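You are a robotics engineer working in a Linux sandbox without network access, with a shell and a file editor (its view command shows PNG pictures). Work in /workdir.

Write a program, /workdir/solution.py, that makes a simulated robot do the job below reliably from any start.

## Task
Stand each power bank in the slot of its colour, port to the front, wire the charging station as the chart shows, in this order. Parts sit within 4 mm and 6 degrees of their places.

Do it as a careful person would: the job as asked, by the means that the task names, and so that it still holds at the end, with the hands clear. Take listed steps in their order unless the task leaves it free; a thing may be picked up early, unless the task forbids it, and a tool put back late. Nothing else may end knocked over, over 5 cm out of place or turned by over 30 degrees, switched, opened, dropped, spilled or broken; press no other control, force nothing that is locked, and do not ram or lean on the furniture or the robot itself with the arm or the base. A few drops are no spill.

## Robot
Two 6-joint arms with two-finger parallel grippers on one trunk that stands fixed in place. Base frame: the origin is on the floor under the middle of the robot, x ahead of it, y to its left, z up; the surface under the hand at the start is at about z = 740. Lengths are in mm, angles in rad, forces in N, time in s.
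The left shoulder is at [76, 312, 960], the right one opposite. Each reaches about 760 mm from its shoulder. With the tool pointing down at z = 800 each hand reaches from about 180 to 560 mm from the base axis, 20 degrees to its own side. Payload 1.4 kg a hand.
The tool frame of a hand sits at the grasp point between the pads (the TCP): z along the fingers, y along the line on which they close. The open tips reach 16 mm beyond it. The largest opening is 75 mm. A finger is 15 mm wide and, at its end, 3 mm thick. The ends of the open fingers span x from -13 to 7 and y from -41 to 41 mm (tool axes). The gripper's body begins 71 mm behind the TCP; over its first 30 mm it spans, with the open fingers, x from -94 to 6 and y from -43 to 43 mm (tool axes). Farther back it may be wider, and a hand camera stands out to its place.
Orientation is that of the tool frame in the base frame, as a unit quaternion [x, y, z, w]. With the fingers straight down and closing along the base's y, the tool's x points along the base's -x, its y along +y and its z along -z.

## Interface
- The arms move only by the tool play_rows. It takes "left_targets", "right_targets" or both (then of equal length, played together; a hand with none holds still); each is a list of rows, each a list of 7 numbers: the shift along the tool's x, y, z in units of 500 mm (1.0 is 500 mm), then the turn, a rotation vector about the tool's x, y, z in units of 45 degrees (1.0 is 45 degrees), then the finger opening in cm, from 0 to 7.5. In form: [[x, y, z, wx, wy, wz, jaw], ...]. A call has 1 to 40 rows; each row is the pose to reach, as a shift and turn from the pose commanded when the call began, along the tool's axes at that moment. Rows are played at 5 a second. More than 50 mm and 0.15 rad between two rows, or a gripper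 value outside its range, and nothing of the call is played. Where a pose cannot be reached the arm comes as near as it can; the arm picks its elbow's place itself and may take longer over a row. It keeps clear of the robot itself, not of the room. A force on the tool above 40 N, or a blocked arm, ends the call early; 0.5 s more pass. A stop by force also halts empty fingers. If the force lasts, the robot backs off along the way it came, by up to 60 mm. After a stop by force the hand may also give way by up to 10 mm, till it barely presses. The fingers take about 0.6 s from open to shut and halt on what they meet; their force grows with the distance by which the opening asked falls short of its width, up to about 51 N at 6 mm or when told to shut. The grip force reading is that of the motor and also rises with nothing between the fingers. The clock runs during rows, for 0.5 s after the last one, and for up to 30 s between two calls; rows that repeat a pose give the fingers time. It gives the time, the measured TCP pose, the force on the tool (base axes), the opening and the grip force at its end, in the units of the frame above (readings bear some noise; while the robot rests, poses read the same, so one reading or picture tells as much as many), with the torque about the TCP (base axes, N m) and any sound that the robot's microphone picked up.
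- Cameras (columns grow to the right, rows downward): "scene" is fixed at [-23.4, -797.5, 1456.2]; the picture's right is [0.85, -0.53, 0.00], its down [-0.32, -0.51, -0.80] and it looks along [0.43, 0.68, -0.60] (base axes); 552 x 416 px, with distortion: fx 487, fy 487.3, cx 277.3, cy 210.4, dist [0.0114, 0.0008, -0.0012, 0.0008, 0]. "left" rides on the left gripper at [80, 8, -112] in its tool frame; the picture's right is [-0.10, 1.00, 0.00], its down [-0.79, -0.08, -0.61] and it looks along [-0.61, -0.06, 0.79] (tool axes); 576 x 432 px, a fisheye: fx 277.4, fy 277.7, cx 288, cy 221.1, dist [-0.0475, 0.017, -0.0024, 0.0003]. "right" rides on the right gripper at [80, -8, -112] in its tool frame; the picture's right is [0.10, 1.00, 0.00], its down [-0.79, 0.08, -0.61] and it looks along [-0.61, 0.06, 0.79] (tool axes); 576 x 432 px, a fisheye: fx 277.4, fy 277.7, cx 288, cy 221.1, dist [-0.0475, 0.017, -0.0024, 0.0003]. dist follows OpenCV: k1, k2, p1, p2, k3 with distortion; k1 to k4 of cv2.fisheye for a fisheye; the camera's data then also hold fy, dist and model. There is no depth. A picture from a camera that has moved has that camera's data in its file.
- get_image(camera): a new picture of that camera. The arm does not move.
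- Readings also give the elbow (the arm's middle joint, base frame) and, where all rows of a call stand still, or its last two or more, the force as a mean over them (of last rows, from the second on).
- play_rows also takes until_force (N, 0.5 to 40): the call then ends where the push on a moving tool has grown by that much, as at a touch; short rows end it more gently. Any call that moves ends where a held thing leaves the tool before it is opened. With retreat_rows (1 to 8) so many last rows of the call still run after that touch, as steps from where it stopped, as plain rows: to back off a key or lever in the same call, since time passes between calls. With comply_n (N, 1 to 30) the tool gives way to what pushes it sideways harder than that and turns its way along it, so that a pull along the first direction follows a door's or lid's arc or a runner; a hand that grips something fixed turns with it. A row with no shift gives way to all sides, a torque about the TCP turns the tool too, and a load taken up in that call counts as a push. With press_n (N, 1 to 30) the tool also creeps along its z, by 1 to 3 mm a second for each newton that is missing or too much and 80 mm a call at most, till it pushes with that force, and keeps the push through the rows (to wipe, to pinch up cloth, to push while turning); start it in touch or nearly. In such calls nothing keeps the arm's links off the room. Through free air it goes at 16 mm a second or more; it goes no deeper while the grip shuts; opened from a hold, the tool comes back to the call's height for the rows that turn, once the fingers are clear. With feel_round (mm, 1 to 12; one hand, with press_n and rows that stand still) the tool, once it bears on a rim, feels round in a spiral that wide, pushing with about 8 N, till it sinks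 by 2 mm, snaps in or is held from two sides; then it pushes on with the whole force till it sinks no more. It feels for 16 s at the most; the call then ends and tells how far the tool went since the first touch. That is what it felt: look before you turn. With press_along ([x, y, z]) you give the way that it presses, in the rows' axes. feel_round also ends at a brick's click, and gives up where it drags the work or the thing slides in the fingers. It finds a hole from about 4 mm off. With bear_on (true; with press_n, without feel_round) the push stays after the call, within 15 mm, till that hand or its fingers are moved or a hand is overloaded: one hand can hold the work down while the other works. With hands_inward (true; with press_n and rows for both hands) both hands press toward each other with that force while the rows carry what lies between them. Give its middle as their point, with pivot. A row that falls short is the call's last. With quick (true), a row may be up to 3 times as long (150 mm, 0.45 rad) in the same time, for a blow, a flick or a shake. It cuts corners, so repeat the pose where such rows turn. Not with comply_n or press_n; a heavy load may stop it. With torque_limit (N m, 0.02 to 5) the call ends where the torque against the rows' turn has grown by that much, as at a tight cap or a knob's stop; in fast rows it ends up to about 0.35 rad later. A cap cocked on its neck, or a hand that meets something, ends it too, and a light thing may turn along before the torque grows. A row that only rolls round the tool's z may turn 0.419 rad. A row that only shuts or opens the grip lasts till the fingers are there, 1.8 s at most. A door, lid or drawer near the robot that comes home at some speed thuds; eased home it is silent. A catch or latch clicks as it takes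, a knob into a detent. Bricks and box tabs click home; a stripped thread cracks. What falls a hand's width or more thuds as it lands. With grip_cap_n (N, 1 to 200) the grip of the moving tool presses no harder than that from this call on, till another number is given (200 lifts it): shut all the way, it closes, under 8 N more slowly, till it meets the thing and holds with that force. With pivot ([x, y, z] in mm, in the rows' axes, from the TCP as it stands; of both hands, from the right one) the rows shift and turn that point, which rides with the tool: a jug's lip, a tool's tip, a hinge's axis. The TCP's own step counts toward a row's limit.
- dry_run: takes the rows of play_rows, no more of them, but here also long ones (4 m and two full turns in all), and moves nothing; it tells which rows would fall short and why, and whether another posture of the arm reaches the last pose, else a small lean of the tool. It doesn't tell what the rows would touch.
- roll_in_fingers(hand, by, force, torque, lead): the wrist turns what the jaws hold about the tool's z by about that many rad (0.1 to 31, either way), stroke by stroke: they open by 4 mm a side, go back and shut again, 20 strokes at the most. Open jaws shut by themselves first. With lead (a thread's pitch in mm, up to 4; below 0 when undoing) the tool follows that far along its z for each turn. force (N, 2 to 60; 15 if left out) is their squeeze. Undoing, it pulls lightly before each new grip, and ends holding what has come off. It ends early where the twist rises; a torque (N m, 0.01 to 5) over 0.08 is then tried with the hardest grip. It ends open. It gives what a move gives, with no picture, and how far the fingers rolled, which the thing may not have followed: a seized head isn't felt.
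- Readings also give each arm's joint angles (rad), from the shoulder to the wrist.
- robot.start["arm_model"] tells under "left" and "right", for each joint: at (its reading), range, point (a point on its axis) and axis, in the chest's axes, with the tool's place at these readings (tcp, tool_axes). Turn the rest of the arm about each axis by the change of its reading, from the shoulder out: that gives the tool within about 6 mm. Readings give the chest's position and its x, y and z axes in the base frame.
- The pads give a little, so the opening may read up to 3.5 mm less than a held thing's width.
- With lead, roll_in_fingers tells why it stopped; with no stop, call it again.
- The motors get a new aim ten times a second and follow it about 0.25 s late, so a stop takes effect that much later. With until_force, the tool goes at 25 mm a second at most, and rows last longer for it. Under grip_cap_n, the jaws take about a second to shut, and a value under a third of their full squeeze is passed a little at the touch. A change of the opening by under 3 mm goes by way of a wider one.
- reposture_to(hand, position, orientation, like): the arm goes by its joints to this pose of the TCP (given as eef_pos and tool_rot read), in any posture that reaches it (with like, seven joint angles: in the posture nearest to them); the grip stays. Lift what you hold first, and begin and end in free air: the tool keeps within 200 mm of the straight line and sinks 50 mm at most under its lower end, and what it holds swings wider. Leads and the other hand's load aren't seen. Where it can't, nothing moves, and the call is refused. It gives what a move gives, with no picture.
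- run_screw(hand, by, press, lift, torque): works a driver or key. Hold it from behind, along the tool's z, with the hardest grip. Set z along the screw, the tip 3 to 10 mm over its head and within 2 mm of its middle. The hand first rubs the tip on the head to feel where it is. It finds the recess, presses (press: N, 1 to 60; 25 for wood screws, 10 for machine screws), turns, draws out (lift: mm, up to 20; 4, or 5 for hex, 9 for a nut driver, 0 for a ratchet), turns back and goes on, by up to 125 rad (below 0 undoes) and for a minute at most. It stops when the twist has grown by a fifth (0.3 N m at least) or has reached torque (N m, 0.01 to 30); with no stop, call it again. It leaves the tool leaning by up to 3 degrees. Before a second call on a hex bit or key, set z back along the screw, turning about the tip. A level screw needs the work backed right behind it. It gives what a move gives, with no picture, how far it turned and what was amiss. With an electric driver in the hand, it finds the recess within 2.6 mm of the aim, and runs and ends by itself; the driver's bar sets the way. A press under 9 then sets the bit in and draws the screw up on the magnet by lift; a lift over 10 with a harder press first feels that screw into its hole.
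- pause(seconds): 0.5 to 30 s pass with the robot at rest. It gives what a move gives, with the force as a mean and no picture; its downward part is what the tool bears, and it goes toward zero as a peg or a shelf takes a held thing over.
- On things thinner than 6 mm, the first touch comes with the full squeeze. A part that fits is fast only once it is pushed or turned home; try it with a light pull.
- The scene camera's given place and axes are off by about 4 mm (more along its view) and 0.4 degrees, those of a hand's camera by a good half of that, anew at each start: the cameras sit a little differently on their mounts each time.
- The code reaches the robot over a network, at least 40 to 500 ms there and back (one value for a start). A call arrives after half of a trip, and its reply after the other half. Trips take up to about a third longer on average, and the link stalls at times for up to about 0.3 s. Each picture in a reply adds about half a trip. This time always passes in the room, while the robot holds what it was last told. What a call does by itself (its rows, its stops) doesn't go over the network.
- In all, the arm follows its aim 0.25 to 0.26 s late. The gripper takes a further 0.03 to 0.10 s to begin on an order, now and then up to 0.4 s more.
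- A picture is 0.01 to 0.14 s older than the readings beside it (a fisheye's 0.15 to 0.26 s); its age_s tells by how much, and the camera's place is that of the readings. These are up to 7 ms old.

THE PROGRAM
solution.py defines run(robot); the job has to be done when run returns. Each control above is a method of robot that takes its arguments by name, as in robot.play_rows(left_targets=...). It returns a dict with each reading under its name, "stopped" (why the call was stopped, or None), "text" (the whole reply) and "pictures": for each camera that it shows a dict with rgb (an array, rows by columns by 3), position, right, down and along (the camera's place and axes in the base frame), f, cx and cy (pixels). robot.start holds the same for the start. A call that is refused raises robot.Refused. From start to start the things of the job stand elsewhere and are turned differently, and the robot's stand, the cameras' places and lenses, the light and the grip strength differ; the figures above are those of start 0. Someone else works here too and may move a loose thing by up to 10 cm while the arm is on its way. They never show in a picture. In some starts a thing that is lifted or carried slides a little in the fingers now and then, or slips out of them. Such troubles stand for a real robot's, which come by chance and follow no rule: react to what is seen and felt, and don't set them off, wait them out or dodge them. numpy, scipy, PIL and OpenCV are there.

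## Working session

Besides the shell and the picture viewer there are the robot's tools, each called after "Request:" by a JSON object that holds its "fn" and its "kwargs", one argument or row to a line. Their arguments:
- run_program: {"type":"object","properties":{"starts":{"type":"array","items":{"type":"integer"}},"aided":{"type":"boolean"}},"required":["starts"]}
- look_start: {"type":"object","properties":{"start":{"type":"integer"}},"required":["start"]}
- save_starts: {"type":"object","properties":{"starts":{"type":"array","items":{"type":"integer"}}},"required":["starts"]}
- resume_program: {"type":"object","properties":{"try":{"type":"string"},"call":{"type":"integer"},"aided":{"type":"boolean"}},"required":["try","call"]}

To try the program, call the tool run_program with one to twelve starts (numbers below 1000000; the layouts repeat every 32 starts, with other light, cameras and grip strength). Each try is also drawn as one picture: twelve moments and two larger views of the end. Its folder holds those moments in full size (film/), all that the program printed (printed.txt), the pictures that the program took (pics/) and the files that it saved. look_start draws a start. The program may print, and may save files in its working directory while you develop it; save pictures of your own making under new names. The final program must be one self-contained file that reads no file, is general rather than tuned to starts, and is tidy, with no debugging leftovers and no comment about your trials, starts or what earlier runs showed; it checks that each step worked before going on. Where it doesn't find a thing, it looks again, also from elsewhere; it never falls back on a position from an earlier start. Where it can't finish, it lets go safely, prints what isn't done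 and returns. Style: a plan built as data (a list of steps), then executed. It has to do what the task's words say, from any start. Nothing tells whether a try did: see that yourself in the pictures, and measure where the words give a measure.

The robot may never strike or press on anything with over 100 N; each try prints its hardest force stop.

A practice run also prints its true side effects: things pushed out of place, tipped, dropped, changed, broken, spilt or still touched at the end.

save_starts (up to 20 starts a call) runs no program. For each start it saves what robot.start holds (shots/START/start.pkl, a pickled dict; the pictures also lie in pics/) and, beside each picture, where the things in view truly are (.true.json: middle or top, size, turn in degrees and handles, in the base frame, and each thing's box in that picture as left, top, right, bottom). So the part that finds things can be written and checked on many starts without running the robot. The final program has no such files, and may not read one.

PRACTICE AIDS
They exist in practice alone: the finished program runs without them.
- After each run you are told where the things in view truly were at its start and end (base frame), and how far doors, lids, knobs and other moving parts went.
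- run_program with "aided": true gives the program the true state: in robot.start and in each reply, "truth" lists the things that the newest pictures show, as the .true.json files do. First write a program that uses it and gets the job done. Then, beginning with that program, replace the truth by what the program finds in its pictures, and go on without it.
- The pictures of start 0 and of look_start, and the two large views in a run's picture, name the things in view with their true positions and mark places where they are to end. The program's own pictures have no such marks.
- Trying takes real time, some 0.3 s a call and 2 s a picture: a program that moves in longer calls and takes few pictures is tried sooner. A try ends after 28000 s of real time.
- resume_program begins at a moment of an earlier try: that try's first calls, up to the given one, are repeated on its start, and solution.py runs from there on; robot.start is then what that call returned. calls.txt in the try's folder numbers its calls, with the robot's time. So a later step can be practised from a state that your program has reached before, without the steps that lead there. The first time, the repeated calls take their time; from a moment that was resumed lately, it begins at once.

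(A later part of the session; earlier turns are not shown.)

```bash
cd /workdir; awk '/DROP green/{p=1} p' runs/026_start91/log.txt | grep -v "stroke miss\|shut" | cut -c1-180; echo; awk '/DROP blue/{p=1} /DROP red/{p=0} p' runs/026_start93/log.txt | grep -v "stroke miss\|shut"| cut -c1-180 | head -40; echo; awk '/DROP green/{p=1} p' runs/026_start94/log.txt | grep -v "stroke miss\|shut"| cut -c1-180
```

```text
 143   303 DROP green [-61.  27.  74.] -9
 144   305 lose green bank [-16. 227.]
 144   305 === stand green bank
 146   308 look [-16. 227.] left st True
 146   308 found green bank [-143.   239.5   26.2] h-3.6 p-0.0 r0.0 233 turn 4 | true power [317.0, 299.0, 768.0] h-4 tilt180 z[740.0, 796.0]
 146   308 look [-143.  239.] NO VIEW st True
 146   308 look_for_port False [-143.   239.5   26.2] h-3.6 p-0.0 r0.0 | true power [317.0, 299.0, 768.0] h-4 tilt180 z[740.0, 796.0]
 148   311 see_again True [-141.1  238.7   24.9] h-3.4 p-0.0 r0.0 fit 0.93/74 st True | true power [317.0, 299.0, 768.0] h-4 tilt180 z[740.0, 796.0]
 148   311 close_on left green bank [300.4 298.6 774.6] yaw-2 lean-0 roll0 open 46 cost 0.8
 151   316 holding 21.6 hold [ 0.2  0.  -6.4] h-0.0 p-0.1 r-0.0
 153   321 see_held True fit 0.31/16 change [-0.3 -0.   2.1  0.1  0.3  0. ] open 21.6 st True
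 158   330 release green bank [ 52.3 200.5  37.3] h0.0 p-4.9 r-0.2
 163   339 see_port green bank False [0.04 0.   2.  ] st True | true power [509.0, 260.0, 774.0] h0 tilt180 z[746.0, 802.0]
 165   342 see_port green bank False [0.03 0.   2.  ] st True | true power [509.0, 260.0, 774.0] h0 tilt180 z[746.0, 802.0]
 167   345 see_port green bank False [0.03 0.   2.  ] st True | true power [509.0, 260.0, 774.0] h0 tilt180 z[746.0, 802.0]
 167   345 TROUBLE in stand : the green bank doesn't stand right
 167   345 recover
 167   345 === stand green bank
 169   350 look [ 52. 200.] left st True
 169   350 found green bank [ 48.6 201.2  35.9] h-0.7 p-0.0 r-0.0 234 turn 1 | true power [509.0, 260.0, 774.0] h0 tilt180 z[746.0, 802.0]
 171   354 look [ 49. 201.] left st True
 171   354 look_for_port True [ 48.4 200.7  35.1] h179.9 p0.0 r0.0 | true power [509.0, 260.0, 774.0] h0 tilt180 z[746.0, 802.0]
 173   358 see_again True [ 48.8 202.   34.9] h179.9 p0.0 r0.0 fit 0.62/49 st True | true power [509.0, 260.0, 774.0] h0 tilt180 z[746.0, 802.0]
 173   358 close_on left green bank [490.7 265.5 784.7] yaw1 lean-15 roll-0 open 38 cost 1.0
 176   363 holding 21.6 hold [ 1.6  0.  -5.2] h-180.0 p-14.6 r0.0
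 176   363 rest green bank [-60. 206.  28.] h75.0 p0.0 r0.0 [382.5 270.3 774.6] yaw-104 lean-15 roll-0
 178   369 see_held True fit 0.28/16 change [-3.6  0.1 -1.5  0.   0.3  0. ] open 21.6 st True
 179   371 release green bank [-61.8 204.7  27.3] h75.0 p0.2 r0.2
 184   380 look [-62. 205.] left st True
 184   380 found green bank [-59.9 209.   26. ] h75.0 p-0.0 r-0.0 234 turn -75 | true power [399.0, 269.0, 768.0] h-105 tilt180 z[740.0, 796.0]
 186   384 see_again True [-59.8 212.9  24.9] h75.2 p-0.0 r-0.0 fit 0.91/73 st True | true power [399.0, 269.0, 768.0] h-105 tilt180 z[740.0, 796.0]
 186   384 close_on left green bank [381.9 274.3 774.7] yaw76 lean-15 roll-0 open 46 cost 0.0
 189   390 holding 21.6 hold [-1.   0.  -7.1] h0.0 p14.9 r0.0
 191   395 see_held True fit 0.35/19 change [-3.1 -0.   2.6 -0.  -0.9  0.2] open 21.6 st True
 196   405 release green bank [ 50.6 199.9  36.4] h-0.1 p-4.4 r-0.0
 201   412 see_port green bank True [ 0.67  0.13 -1.5 ] st True | true power [509.0, 260.0, 774.0] h-180 tilt180 z[746.0, 802.0]
 203   418 cpu 30

  25    64 DROP blue [-14.   9.  36.] -4
  26    66 lose blue bank [ 33. 154.]
  26    66 === stand blue bank
  26    66 look [ 33. 154.] NO VIEW st True
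  26    66 look [ 33. 154.] NO VIEW st True
  28    70 look [-120.  240.] left st True
  30    74 look [ 11. 115.] left st True
  30    74 found blue bank [ 31.1 112.9  28.2] h-0.4 p0.0 r-0.0 257 turn 0 | true power [541.0, 72.0, 768.0] h-180 tilt180 z[740.0, 796.0]
  30    74 rake blue bank left [  2.4  -8.9 -13.1] yaw-75 lean-35 roll0 hook 8 step [-141.   -0.    0.]
  32    93 lose blue bank [-96. 113.]
  34   101   rub miss [-0.9  1.6 -1. ] F [5.3, -1.8, -2.3]
  37   106 look [-96. 113.] left st True
  37   106 found blue bank [-97.1 102.6  28. ] h5.9 p0.0 r0.0 259 turn -6 | true power [412.0, 62.0, 768.0] h-174 tilt180 z[740.0, 796.0]
  39   110 look [-97. 102.] left st True
  39   110 look_for_port True [-97.4 102.8  28. ] h6.3 p0.0 r-0.0 | true power [412.0, 62.0, 768.0] h-174 tilt180 z[740.0, 796.0]
  41   114 see_again True [-96.2 103.2  27.1] h6.1 p0.0 r-0.0 fit 0.93/74 st True | true power [412.0, 62.0, 768.0] h-174 tilt180 z[740.0, 796.0]
  41   114 close_on left blue bank [410.8  67.2 774.9] yaw6 lean-15 roll-0 open 46 cost 0.0
  44   120 holding 21.6 hold [-1.5  0.  -7.3] h-0.0 p15.2 r-0.0
  46   124 see_held True fit 0.48/26 change [-0.1  0.2  0.5 -0.  -0.1 -0. ] open 21.6 st True
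  51   135 release blue bank [ 51.3 151.1  36.9] h-0.3 p-4.6 r0.1
  56   144 see_port blue bank True [ 0.79 -0.41 -1.64] st True | true power [559.0, 111.0, 774.0] h-180 tilt180 z[746.0, 802.0]
  58   149 look [-20. 423.] left st True
  58   149 found red bank [-20.6 422.2  27.8] h-76.9 p0.0 r-0.0 231 turn 77 | true power [489.0, 382.0, 768.0] h103 tilt0 z[740.0, 796.0]
  60   155 look [-21. 422.] left st False
  60   155 look_for_port True [-23.9 427.8  27.8] h102.8 p0.0 r-0.0 | true power [489.0, 382.0, 768.0] h103 tilt0 z[740.0, 796.0]
  62   158 see_again True [-22.1 427.6  25.7] h103.1 p0.0 r0.0 fit 0.91/73 st False | true power [489.0, 382.0, 768.0] h103 tilt0 z[740.0, 796.0]
  62   158 close_on left red bank [484.2 392.2 773.7] yaw103 lean-15 roll0 open 46 cost 0.0
  65   164 holding 21.6 hold [-2.4  0.  -7.5] h-0.0 p14.8 r0.0

  89   206 DROP green [-66. -31.  73.] 4
  90   207 lose green bank [-19. 166.]
  90   207 === stand green bank
  92   210 look [-19. 166.] left st True
  94   213 look [-85. 192.] left st True
  94   213 found green bank [-89.2 193.8  56.5] h55.2 p-90.0 r93.4 225 turn -55 | true power [424.0, 202.0, 790.0] h-22 tilt90 z[740.0, 840.0]
  96   219 see_again True [-83.9 191.8  49.2] h31.5 p-90.0 r-36.9 fit 0.85/68 st True | true power [424.0, 202.0, 790.0] h-22 tilt90 z[740.0, 840.0]
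  96   219 close_on left green bank [429.7 198.5 803.3] yaw-22 lean-43 roll0 open 46 cost 0.0
  99   225 holding 21.6 hold [-11.4   0.   -9.8] h0.0 p-46.6 r180.0
  99   225 rest green bank [-148.  184.   50.] h-62.5 p-90.0 r-41.6 [365.2 189.5 805. ] yaw-105 lean-43 roll0
 101   232 see_held True fit 0.54/22 change [-1.   0.1  3.   0.1 -2.6 -0.1] open 21.6 st True
 102   234 release green bank [-144.6  184.    49.5] h-159.5 p-89.4 r-125.1
 107   244 look [-145.  184.] left st True
 109   247 look [-144.  185.] left st True
 109   247 found green bank [-143.7  185.3   49.9] h7.3 p-90.0 r145.1 235 turn -7 | true power [366.0, 195.0, 790.0] h-106 tilt90 z[740.0, 840.0]
 112   260 see_again True [-143.4  187.    51.2] h51.6 p-90.0 r-154.0 fit 0.95/76 st True | true power [366.0, 195.0, 790.0] h-106 tilt90 z[740.0, 840.0]
 112   260 close_on right green bank [369.9 192.6 805.3] yaw74 lean-43 roll-0 open 46 cost 0.0
 115   267 holding 21.6 hold [ -9.9   0.  -10.7] h-0.0 p-46.9 r-0.0
 115   267 rest green bank [-170.   52.   28.] h-60.0 p0.0 r-0.0 [349.   45.2 768.3] yaw-61 lean47 roll-0
 118   277 see_held True fit 0.45/23 change [ 2.   0.1  2.1 -0.1  0.2 -0.2] open 21.6 st True
 119   280 release green bank [-168.8   53.4   29.6] h-60.4 p0.7 r0.4
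 124   290 look [-169.   53.] right st True
 124   290 found green bank [-167.9   53.3   28.2] h-60.9 p-0.0 r0.0 228 turn 61 | true power [342.0, 63.0, 768.0] h119 tilt180 z[740.0, 796.0]
 127   301 see_again True [-167.6   50.9   25.3] h-61.1 p-0.0 r0.0 fit 0.86/69 st True | true power [342.0, 63.0, 768.0] h119 tilt180 z[740.0, 796.0]
 127   301 close_on left green bank [345.6  57.6 772.9] yaw-61 lean-15 roll0 open 46 cost 0.0
 130   308 holding 21.6 hold [-0.8  0.  -7.5] h-0.0 p15.0 r0.0
 132   314 see_held True fit 0.51/28 change [-2.3  0.1  2.5 -0.   0.5  0. ] open 21.6 st True
 139   329 release green bank [ 50.  200.3  38. ] h-0.2 p-3.5 r0.2
 144   338 see_port green bank True [ 0.67  0.67 -1.64] st True | true power [559.0, 210.0, 774.0] h-180 tilt180 z[746.0, 802.0]
 146   345 cpu 19
```

```bash
cd /workdir && ls && cat build.sh && wc -l src/*.py && awk 'length>120{print FILENAME": "FNR}' src/*.py; ls runs | tail -30
```

```text
build.sh
dev
mont.py
old
pics
runs
shots
solution.py
src
start0
v
#!/bin/bash
# build.sh            -> final solution.py
# build.sh dev [x.py] -> with recorder (and an experiment that replaces run)
cd /workdir
if [ "$1" = dev ]; then shift; cat src/*.py "$@" dev/rec.py > solution.py; else cat src/*.py > solution.py; fi
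python3 -m py_compile solution.py && rm -rf __pycache__
    14 src/00_head.py
    98 src/10_geom.py
    84 src/20_picture.py
   173 src/30_shape.py
   172 src/40_things.py
   335 src/50_arm.py
   315 src/60_sight.py
   199 src/70_ways.py
   361 src/80_job.py
   421 src/85_hands.py
   227 src/90_skills.py
    98 src/99_plan.py
  2497 total
023_start37
023_start4
023_start51
023_start55
023_start7
024_start19
025_start111
025_start140
025_start171
025_start206
025_start241
025_start274
025_start308
025_start341
025_start374
025_start408
025_start441
025_start474
026_start64
026_start66
026_start67
026_start72
026_start77
026_start80
026_start87
026_start91
026_start92
026_start93
026_start94
026_start95
```

```bash
cd /workdir && cat src/00_head.py src/10_geom.py src/20_picture.py
```

```text
"""Stand three power banks in their slots, then wire the charging station."""
import contextlib
import copy
import functools
import itertools
import re
from dataclasses import dataclass, field

import cv2
import numpy as np
from scipy import ndimage
from scipy.spatial.transform import Rotation


# ---------------------------------------------------------------- geometry

DEG = np.pi / 180
TABLE = 740.0
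UP = np.array([0.0, 0.0, 1.0])
FINGERS_DOWN = np.diag([-1.0, 1.0, -1.0])


def rx(a):
    c, s = np.cos(a), np.sin(a)
    return np.array([[1, 0, 0], [0, c, -s], [0, s, c]])


def ry(a):
    c, s = np.cos(a), np.sin(a)
    return np.array([[c, 0, s], [0, 1, 0], [-s, 0, c]])


def rz(a):
    c, s = np.cos(a), np.sin(a)
    return np.array([[c, -s, 0], [s, c, 0], [0, 0, 1]])


def pose(place=(0, 0, 0), axes=None):
    """A 4 x 4 rigid transform."""
    T = np.eye(4)
    T[:3, 3] = place
    if axes is not None:
        T[:3, :3] = axes
    return T


def shifted(T, step):
    return pose(step) @ T


def lifted(T, height):
    return shifted(T, height * UP)


def inv(T):
    return pose(-T[:3, :3].T @ T[:3, 3], T[:3, :3].T)


def apply(T, points):
    return np.asarray(points, float) @ T[:3, :3].T + T[:3, 3]


def nudge(step):
    """The transform for a step of six numbers: a shift and a rotation vector."""
    return pose(step[:3], cv2.Rodrigues(np.array(step[3:], float))[0])


def offset(A, B):
    """The step, in A's axes, that takes A to B."""
    D = inv(A) @ B
    return np.r_[D[:3, 3], Rotation.from_matrix(D[:3, :3]).as_rotvec()]


def adjoint(T):
    """Carries small steps from the frame T to the frame that T is given in."""
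    A = np.zeros((6, 6))
    A[:3, :3] = A[3:, 3:] = T[:3, :3]
    A[:3, 3:] = np.cross(T[:3, 3], T[:3, :3].T).T
    return A


def spread(shift, degrees):
    """A covariance from standard deviations in mm and in degrees."""
    return np.diag(np.r_[np.broadcast_to(shift, 3), np.broadcast_to(degrees, 3) * DEG] ** 2.0)


def apart(A, B):
    return np.linalg.norm(A[:3, 3] - B[:3, 3])


def heading(T):
    return np.arctan2(T[1, 0], T[0, 0])


def wrap(angle):
    return (angle + np.pi) % (2 * np.pi) - np.pi


def unit(v):
    return v / (np.linalg.norm(v, axis=-1, keepdims=True) + 1e-12)


def grid(*axes):
    """All combinations of the given values, one to a row."""
    return np.stack(np.meshgrid(*axes, indexing="ij"), -1).reshape(-1, len(axes)).astype(float)


def tool_axes(yaw, lean):
    """Fingers down, then leant forward by `lean`, then turned about the vertical."""
    return rz(yaw) @ ry(-lean) @ FINGERS_DOWN


# ---------------------------------------------------------------- pictures

INKS = ["red", "green", "blue", "yellow", "dark", "pale", "metal"]
LEAST_STEP = np.array([0.06, 0.04, 0.05, 0.07, 0.07, 0.03, 0.06])   # of an edge, for each ink


def ink_maps(rgb):
    """How strongly each pixel shows each ink; the last axis follows INKS."""
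    r, g, b = rgb[..., 0], rgb[..., 1], rgb[..., 2]
    total = r + g + b + 30
    shade = 0.3 * np.log(total)
    return np.stack([(r - np.maximum(g, b)) / total, (g - np.maximum(r, b)) / total,
                     (b - np.maximum(r, g)) / total, (np.minimum(r, g) - b) / total,
                     -shade, (b - r) / total, shade + 2 * (b - r) / total], -1)


class Picture:
    """One picture with its lens. Points are given in the camera's own frame."""

    def __init__(self, shot):
        self.rgb = np.asarray(shot["rgb"], np.float32)
        self.size = np.array(self.rgb.shape[1::-1])
        self.focal = np.array([shot["f"], shot.get("fy", shot["f"])])
        self.middle = np.array([shot["cx"], shot["cy"]])
        self.k = np.array(shot.get("dist", np.zeros(5)), float)
        self.fisheye = shot.get("model") == "fisheye"
        axes = Rotation.from_matrix(np.c_[shot["right"], shot["down"], shot["along"]])
        self.camera = pose(shot["position"], axes.as_matrix())
        self.inks = ink_maps(cv2.GaussianBlur(self.rgb, (0, 0), 0.6))
        self.clear = np.ones(self.rgb.shape[:2], np.uint8)
        if self.fisheye:
            v, u = np.indices(self.clear.shape)
            self.clear[np.hypot(u - self.middle[0], v - self.middle[1]) > 1.03 * self.focal[0]] = 0

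    def project(self, points):
        x, y, z = np.moveaxis(np.asarray(points, float), -1, 0)
        if self.fisheye:
            r = np.hypot(x, y) + 1e-9
            t = np.minimum(np.arctan2(r, z), 1.9)
            gain = t * np.polyval(np.r_[self.k[3::-1], 1], t * t) / r
            return np.stack([x * gain, y * gain], -1) * self.focal + self.middle
        x, y = np.clip(np.array([x, y]) / np.maximum(z, 1e-3), -1.5, 1.5)
        k1, k2, p1, p2, k3 = self.k
        r2 = x * x + y * y
        gain = 1 + r2 * (k1 + r2 * (k2 + r2 * k3))
        return np.stack([x * gain + 2 * p1 * x * y + p2 * (r2 + 2 * x * x),
                         y * gain + 2 * p2 * x * y + p1 * (r2 + 2 * y * y)], -1) * self.focal + self.middle

    def rays(self, pixels):
        u = (np.reshape(pixels, (-1, 2)) - self.middle) / self.focal
        if not self.fisheye:
            u = cv2.undistortPoints(u[:, None], np.eye(3), self.k)[:, 0]
            return unit(np.c_[u, np.ones(len(u))])
        t = d = np.hypot(*u.T) + 1e-9
        for _ in range(8):
            t = d / np.polyval(np.r_[self.k[3::-1], 1], t * t)
        return np.c_[u * (np.sin(t) / d)[:, None], np.cos(t)]

    def cover(self, points, margin=3):
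        """Marks the outline of these points as hidden."""
        hull = cv2.convexHull(np.round(self.project(points)).astype(np.int32))
        cv2.fillConvexPoly(self.clear, hull, 0)
        if margin:
            cv2.polylines(self.clear, [hull], True, 0, 2 * margin)

    def without(self, hidden):
        """The same picture with more of it hidden."""
        other = copy.copy(self)
        other.clear = self.clear * ~hidden
        return other

    def nearest(self, layer, pixels):
        u = np.clip(np.round(pixels).astype(int), 0, self.size - 1)
        return layer[u[..., 1], u[..., 0]]

    def shows(self, pixels):
        inside = ((pixels > 1) & (pixels < self.size - 2)).all(-1)
        return inside & (self.nearest(self.clear, pixels) > 0)

    def colours(self, pixels):
        return cv2.remap(self.rgb, pixels.astype(np.float32), None, cv2.INTER_LINEAR,
                         borderMode=cv2.BORDER_REPLICATE)
```

```bash
cd /workdir && cat src/30_shape.py src/40_things.py
```

```text
# ---------------------------------------------------------------- shapes and their fit to a picture

class Shape:
    """A rigid thing made of boxes and flat marks, with sample points along its edges.

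    A sample holds: a point, the edge's direction, the two normals that meet there, the
    rounding (below zero on the rim of a mark), its ink, its weight and its box's number.
    """

    def __init__(self, pitch):
        self.pitch = pitch
        self.boxes = np.zeros((0, 2, 3))
        self.box_inks = np.zeros(0, int)
        self.samples = np.zeros((0, 16))

    def edge(self, a, b, first, second, rounding, ink, weight=1.0, box=0, pitch=None):
        a, b = np.array([a, b], float)
        count = max(1, int(round(np.linalg.norm(b - a) / (pitch or self.pitch))))
        points = a + np.outer((np.arange(count) + 0.5) / count, b - a)
        rest = np.r_[unit(b - a), first, second, rounding, INKS.index(ink), weight, box]
        self.samples = np.r_[self.samples, np.c_[points, np.tile(rest, (count, 1))]]

    def box(self, xs, ys, zs, ink, rounding=0.0, weight=1.0, pitch=None):
        ends = np.sort(np.array([xs, ys, zs], float), 1).T
        middle, half = ends.mean(0), (ends[1] - ends[0]) / 2 - rounding
        E = np.eye(3)
        for i in range(3) if weight else ():
            for s, t in grid([-1, 1], [-1, 1]):
                first, second = s * E[i - 1], t * E[i - 2]
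                centre = middle + (first + second) * half
                self.edge(centre - E[i] * half, centre + E[i] * half, first, second,
                          rounding, ink, weight, len(self.boxes), pitch)
        self.boxes = np.r_[self.boxes, [ends]]
        self.box_inks = np.r_[self.box_inks, INKS.index(ink)]
        return self

    def mark(self, centre, width, height, ink, disc=False, weight=1.0, pitch=None):
        """A flat mark on the face of the latest box that looks along -x."""
        if disc:
            turn = np.arange(9) * np.pi / 4
            rim = 1.08 * np.c_[np.cos(turn), np.sin(turn)]
        else:
            rim = np.array([[1, 1], [-1, 1], [-1, -1], [1, -1], [1, 1]])
        rim = centre + np.c_[np.zeros(len(rim)), rim * [width / 2, height / 2]]
        for a, b in zip(rim, rim[1:]):
            outward = unit(np.cross(b - a, [1, 0, 0]))
            trim = 0 if disc else 0.7 * unit(b - a)
            self.edge(a + trim, b - trim, [-1, 0, 0], outward, -1, ink, weight, len(self.boxes) - 1, pitch)
        return self

    def rim(self, corners, normal, outward, ink):
        """A line of edges in the plane with this normal, with the ink ending toward `outward`."""
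        corners = np.array(corners, float)
        for a, b in zip(corners, corners[1:]):
            across = unit(np.cross(b - a, normal))
            self.edge(a, b, unit(EYE - a), across * np.sign(across @ outward), -1, ink, 1, 0,
                      min(self.pitch, np.linalg.norm(b - a) / 3))
        return self

    def hits(self, eye, points):
        """Where the rays through the points enter each box (1 is the point itself)."""
        step = points - eye
        t = (self.boxes - eye) / np.where(np.abs(step) < 1e-9, 1e-9, step)[:, None, None]
        near, far = t.min(2).max(-1), t.max(2).min(-1)
        return np.where((near < far) & (near > 0), near, np.inf)

    def outline(self, eye):
        """The samples seen from `eye`: their numbers, points and outward directions."""
        S = self.samples
        core, along, first, second, rounding = S[:, :3], S[:, 3:6], S[:, 6:9], S[:, 9:12], S[:, 12]
        view = unit(eye - core)
        a, b = (view * first).sum(1), (view * second).sum(1)
        flat = rounding < 0
        ids = np.flatnonzero(np.where(flat, a > 0.3, a * b < 0))
        out = unit(np.cross(along[ids], view[ids]))
        out *= np.sign((out * (first + second)[ids]).sum(1))[:, None]
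        out[flat[ids]] = second[ids][flat[ids]]
        points = core[ids] + out * np.maximum(rounding[ids], 0)[:, None]
        t = self.hits(eye, points + out)
        t[np.arange(len(ids)), S[ids, 15].astype(int)] = np.inf
        nearest = t.min(1)
        alike = np.isfinite(nearest) & (self.box_inks[t.argmin(1)] == S[ids, 13]) & ~flat[ids]
        keep = (nearest > 0.995) & ~alike
        return ids[keep], points[keep], out[keep]


@dataclass
class Fit:
    """Where a shape lies in a camera's frame, and how well its edges were found."""
    pose: np.ndarray
    information: np.ndarray = field(default_factory=lambda: np.zeros((6, 6)))
    found: float = 0.0
    share: float = 0.0


def edge_points(picture, shape, seen):
    """The shape's visible samples with their pixels and outward normals in the picture."""
    ids, points, out = shape.outline(inv(seen)[:3, 3])
    pixels = picture.project(apply(seen, points))
    along = unit(picture.project(apply(seen, points + 0.2 * shape.samples[ids, 3:6])) - pixels)
    normals = along[:, ::-1] * [1, -1]
    outward = picture.project(apply(seen, points + 0.2 * out)) - pixels
    normals *= np.sign((normals * outward).sum(1))[:, None]
    keep = picture.shows(pixels - 2 * normals) & picture.shows(pixels + 2 * normals)
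    return ids[keep], points[keep], pixels[keep], normals[keep]


def find_edges(picture, inks, pixels, normals, reach):
    """How far along each normal its ink ends, and how clearly (0 to 1)."""
    steps = np.arange(-reach - 2, reach + 2.1, 0.5)
    track = pixels[:, None] + normals[:, None] * steps[:, None]
    rgb = picture.colours(track)
    rows = np.arange(len(pixels))
    ink = ink_maps(rgb)[rows, :, inks]
    drop = (ink[:, :-8] + ink[:, 2:-6] - ink[:, 6:-2] - ink[:, 8:]) / 2 / LEAST_STEP[inks, None]
    drop *= picture.shows(track)[:, 4:-4]
    best = (drop * np.exp(-0.5 * (steps[4:-4] / reach) ** 2)).argmax(1)
    window = rgb[rows[:, None], best[:, None] + np.arange(9)]
    change = window[:, 0] - window[:, -1]
    part = ((window - window[:, -1:]) * change[:, None]).sum(2) / ((change ** 2).sum(1)[:, None] + 1)
    shift = steps[best] + 0.5 * (np.clip(part, 0, 1).sum(1) - 0.5)
    return shift, np.clip(drop[rows, best] - 0.6, 0, 1)


def fit_shape(picture, shape, seen, covariance, reaches=(6, 4, 2, 2), expected=None):
    """Moves the shape from `seen` till its edges lie on those of the picture.

    `covariance`, in the shape's own axes, tells how far it may stray from `expected`.
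    """
    expected = seen if expected is None else expected
    prior = np.linalg.inv(covariance)
    fit = Fit(seen)
    for reach in reaches:
        ids, points, pixels, normals = edge_points(picture, shape, seen)
        if len(ids) < 6:
            return Fit(seen)
        shift, clarity = find_edges(picture, shape.samples[ids, 13].astype(int), pixels, normals, reach)
        goal = (pixels * normals).sum(1) + shift
        weight = clarity * shape.samples[ids, 14]
        local = apply(seen, points)
        across = (picture.project(local) * normals).sum(1)
        slope = np.stack([(picture.project(local + 0.01 * e) * normals).sum(1) - across
                          for e in seen[:3, :3].T], 1) / 0.01
        J = np.c_[slope, np.cross(points, slope)]
        for scale in (0.6 * reach, 0.4 * reach, 0.3 * reach):
            miss = goal - (picture.project(apply(seen, points)) * normals).sum(1)
            W = weight / (1 + (miss / scale) ** 2) ** 2 / max(1.0, 0.5 * reach) ** 2
            information = J.T @ (J * W[:, None])
            pull = J.T @ (W * miss) + prior @ offset(seen, expected)
            seen = seen @ nudge(np.linalg.solve(information + prior, pull))
        good = (clarity > 0.3) / (1 + (miss / 0.9) ** 4)
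        fit = Fit(seen, information, good.sum(), np.average(good, weights=shape.samples[ids, 14]))
    return fit


def best_swing(picture, shape, seen, reach, rolls=(0,)):
    """Turns the camera, by up to `reach` pixels and by each roll, to where the edges match best."""
    layers = cv2.GaussianBlur(picture.inks, (0, 0), 1.2) / LEAST_STEP
    ids, points, pixels, normals = edge_points(picture, shape, seen)
    if len(ids) < 6:
        return seen
    pick = np.linspace(0, len(ids) - 1, min(len(ids), 300)).astype(int)
    inks, normals = shape.samples[ids[pick], 13].astype(int), normals[pick]
    weight, local = shape.samples[ids[pick], 14], apply(seen, points[pick])
    steps = np.arange(-reach, reach + 1, 2.5) / picture.focal[0]
    turns = Rotation.from_rotvec(grid(steps, steps, np.array(rolls) * DEG)).as_matrix()
    moved = picture.project(local @ turns.transpose(0, 2, 1))
    sides = [np.clip(np.round(moved + s * normals).astype(int), 0, picture.size - 1) for s in (-2, 2)]
    inner, outer = (layers[u[..., 1], u[..., 0], inks] for u in sides)
    score = (np.clip(inner - outer, -0.5, 1.5) * picture.shows(moved)) @ weight
    return pose(axes=turns[score.argmax()]) @ seen


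# ---------------------------------------------------------------- the things of the job

PORT_HEIGHT = 32.0
HUB_PORTS = {"hub 1": ("red", 76), "hub 2": ("green", 38), "hub 3": ("blue", 0),
             "hub DOCK": ("yellow", -38), "hub IN": ("dark", -76)}
OTHER_PORTS = {"dock": -165, "supply": -262}
SLOTS = {"red": 248, "green": 200, "blue": 152}
SLOT_FLOOR = 6.2
BANK = np.array([100.0, 22.0, 56.0])
BANK_PORT = np.array([-50.0, 0.0, 0.0])
IN_SLOT = np.array([50.7, 0.0, SLOT_FLOOR + 28])        # the middle of a bank that is pushed back
ON_EDGE, ON_END = [rx(0), rx(np.pi)], [ry(np.pi / 2), ry(-np.pi / 2)]      # the ways that a bank can rest
FLAT = [rx(np.pi / 2), rx(-np.pi / 2)]
PLUGS = {"large": ((26, 16, 9), (8, 12, 4.5)),          # housing and tip: length, width, height
         "small": ((26, 13, 9), (6, 8.3, 2.6)),
         "round": ((26, 11, 11), (9, 5.5, 5.5))}
LEAD_SPAN = 245.0               # how far a plug trails behind the other when that is drawn along


@functools.cache
def station_shape(*banks):
    """The station, with banks (ink, y) in their slots.

    The origin is on the table under the hub's middle port; x points into the hub.
    """
    shape = Shape(6).box((0, 85), (-100, 100), (0, 65), "pale", 5, 0.3)
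    for ink, y in HUB_PORTS.values():
        mouth = (6.8, 6.8) if ink == "dark" else (14, 6.2)
        shape.mark((0, y, 51.5), 30, 13.3, ink, pitch=3)
        shape.mark((0, y, PORT_HEIGHT), *mouth, "dark", ink == "dark", pitch=2)
    y = OTHER_PORTS["dock"]
    shape.box((0, 85), (y - 45, y + 45), (0, 65), "pale", 5, 0.3)
    shape.mark((0, y, 51.5), 30, 13.2, "yellow", pitch=3)
    shape.mark((0, y, PORT_HEIGHT), 10.3, 4.2, "dark", pitch=2)
    shape.box((25, 62), (y - 38, y + 38), (65, 82), "pale", weight=0)
    y = OTHER_PORTS["supply"]
    shape.box((0, 105), (y - 30, y + 30), (0, 65), "dark", 5, 0.5, 5)
    shape.box((105, 168), (y - 16, y + 18), (0, 12), "dark", weight=0)
    shape.box((-11.2, 106), (125.5, 274.5), (0, SLOT_FLOOR), "dark", 0, 0.3)
    shape.box((101.3, 106), (125.5, 274.5), (0, 34), "dark", weight=0)
    for ink, y in SLOTS.items():
        for side in (-1, 1):
            shape.box((-0.8, 101.3), (y + side * 12.6, y + side * 15.9), (SLOT_FLOOR, 28.8), ink, 0, 0.4)
        shape.box((-7, -0.8), (y - 15.9, y + 15.9), (SLOT_FLOOR, 15), ink, 0, 0.7, 3)
    fixed = len(shape.boxes)
    for ink, y in banks:
        shape.box(*np.outer(BANK, [-0.5, 0.5]) + np.c_[IN_SLOT + (0, y, 0)], ink, 3, 0.3)
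    shape.samples = shape.samples[(shape.samples[:, 15] < fixed) | (shape.samples[:, 2] > 38)]
    return shape


def bank_shape(ink):
    """The origin is the bank's middle; the port looks along -x."""
    return Shape(4).box(*np.outer(BANK, [-0.5, 0.5]), ink, 3)


def slotted_bank_shape(ink):
    """The part of a bank that shows above the walls of a slot."""
    shape = bank_shape(ink)
    shape.samples = shape.samples[shape.samples[:, 2] > 10]
    return shape


@functools.cache
def plug_shape(kind, ink):
    """The origin is the housing's middle; the tip points along x."""
    housing, tip = PLUGS[kind]
    half = housing[0] / 2
    shape = Shape(1.6).box(*np.outer(housing, [-0.5, 0.5]), ink, 2)
    shape.box((half - 1.5, half + tip[0]), *np.outer(tip[1:], [-0.5, 0.5]), "pale",
              2.6 if kind == "round" else 0.4, 0.3)
    shape.box((-half - 10, -half + 3), (-3, 3), (-3, 3), ink, 2.7, 0.4)
    return shape.box((-half - 25, -half - 8), (-2, 2), (-2, 2), ink, weight=0)


@functools.cache
def plug_ends(kind, ink, held):
    """The edges of a plug that show in the fingers (shoulders and front) or in a port (shoulders and flanks)."""
    housing = np.array(PLUGS[kind][0])
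    x, y, z = housing / 2 - 2
    shape = Shape(0.8 if held else 2).box(*np.outer(housing, [-0.5, 0.5]), ink, weight=0)
    for side, up in grid([-1, 1], [-1, 1]):
        shape.edge((-x, side * 3.4, up * z), (-x, side * (y + 0.7), up * z), (-1, 0, 0), (0, 0, up), 2, ink,
                   pitch=(y - 2.7) / 4)
        if held:
            shape.edge((x, 0, up * z), (x, side * 3, up * z), (1, 0, 0), (0, 0, up), 2, ink)
        else:
            shape.edge((-x, side * y, up * z), (-3, side * y, up * z), (0, side, 0), (0, 0, up), 2, ink)
    return shape


STATION = station_shape()
CHART_LEAN = pose(axes=ry(28 * DEG))
CHART_BOARD = np.array([[(-2, -210, 0), (6, 210, 318)]], float)
CHART_FOOT = np.array([[(0, -210, 0), (175, 210, 3)]], float)
CHART_LINES = {"red": (171, 56, 107), "green": (139, 31, 85), "blue": (107, 5, 63),     # a drawn lead's two
               "yellow": (-20, -106, 109), "dark": (-46, -172, 72)}                     # ends, and its lowest point
GAPS = np.array([[(0, -292, 0), (105, 290, 12)]], float)
RACK = np.array([[(-7, 136, 0), (106, 264, 29)]], float)
WALL = np.array([[(-600, 630, -100), (900, 900, 900)]], float)
TABLE_TOP = np.array([[-225.0, -610], [470, 610]])


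@dataclass(eq=False)
class Thing:
    """A bank or a plug, and where it was last seen."""
    kind: str
    ink: str
    pose: np.ndarray = None
    range: float = np.inf       # from how far it was seen
    placed: bool = False
    port: str = None            # of a plug: where it belongs
    port_seen: bool = False     # of a bank: whether it is known which end has the port
    tries: list = field(default_factory=list)           # the places where a hand went for it
    silhouettes: list = field(default_factory=list)     # of a bank that lies oddly: what the latest views show

    def __post_init__(self):
        self.is_bank = self.kind == "bank"
        self.size = BANK if self.is_bank else np.array(PLUGS[self.kind][0], float)
        self.shape = bank_shape(self.ink) if self.is_bank else plug_shape(self.kind, self.ink)

    def __str__(self):
        colour = "black" if self.ink == "dark" else self.ink
        return f"{colour} bank" if self.is_bank else f"{colour} {self.kind} plug"


# ---------------------------------------------------------------- the hand's own shape

FINGER = np.array([(16, -5.3, 2.7), (1.9, -17.9, 5.2), (-11, -26.2, 7.5), (-36, -42, 17.9),
                   (-50, -51, 25), (-64, -60, 28)])      # sections: z, front edge's x, thickness
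FINGER_BACK = 6.0
FINGERTIP = np.array([0.0, 0.0, 16.0])
EYE = np.array([80.0, 0.0, -112.0])
WIDE_OPEN = 75.0


def finger_shape(opening):
    """The outline that the two fingers show to the hand's camera."""
    shape = Shape(3).box((0, 1), (0, 1), (-201, -200), "dark", weight=0)
    for side in (-1, 1):
        y = side * (opening + 1) / 2
        corner = [(FINGER_BACK, y, FINGER[0, 0])]
        inner = corner + [(x, y, z) for z, x, _ in FINGER[:3]]
        outer = corner + [(FINGER_BACK, y + side * thick, z) for z, _, thick in FINGER[:4]]
        shape.rim(inner, (0, -side, 0), (-1, 0, 1), "dark").rim(outer, (1, 0, 0), (0, side, 1), "dark")
    return shape


def hand_parts(opening):
    """The corners of convex pieces that together make up what the camera sees of the hand."""
    parts = [grid([FINGER_BACK, -94], np.linspace(-66, 66, 7), [-64, -90]),
             grid([-10, -80], [-36, 0, 36], [-90, -170])]
    for side in (-1, 1):
        for sections in zip(FINGER, FINGER[1:]):
            parts.append(np.array([(x, side * ((opening + 1) / 2 + t), z) for z, front, thick in sections
                                   for x in (FINGER_BACK, front) for t in (0, thick)]))
    return parts


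def hand_balls(opening):
    """Balls (x, y, z, radius) that fill the hand, for keeping it clear of things."""
    balls = [np.c_[grid(np.linspace(-86, -2, 5), np.linspace(-58, 58, 6), [-72, -95]), np.full(60, 9)],
             [(-44, 0, z, 38) for z in (-120, -160, -200, -240)],
             [(x, 0, EYE[2] - 8, 14) for x in (10, 35, 58)], [(*(EYE + [4, 0, -6]), 27)]]
    for z in (16, 11, 6, 0, -8, -16, -26, -38, -50, -62):
        front, thick = (np.interp(-z, -FINGER[:, 0], FINGER[:, i]) for i in (1, 2))
        xs = np.linspace(front, FINGER_BACK, 3 + int(-front / 15))
        ys = np.outer([-1, 1], (opening + 1) / 2 + np.array([0, thick])).ravel()
        balls.append(grid(xs, ys, [z], [0]))
    return np.concatenate(balls)
```

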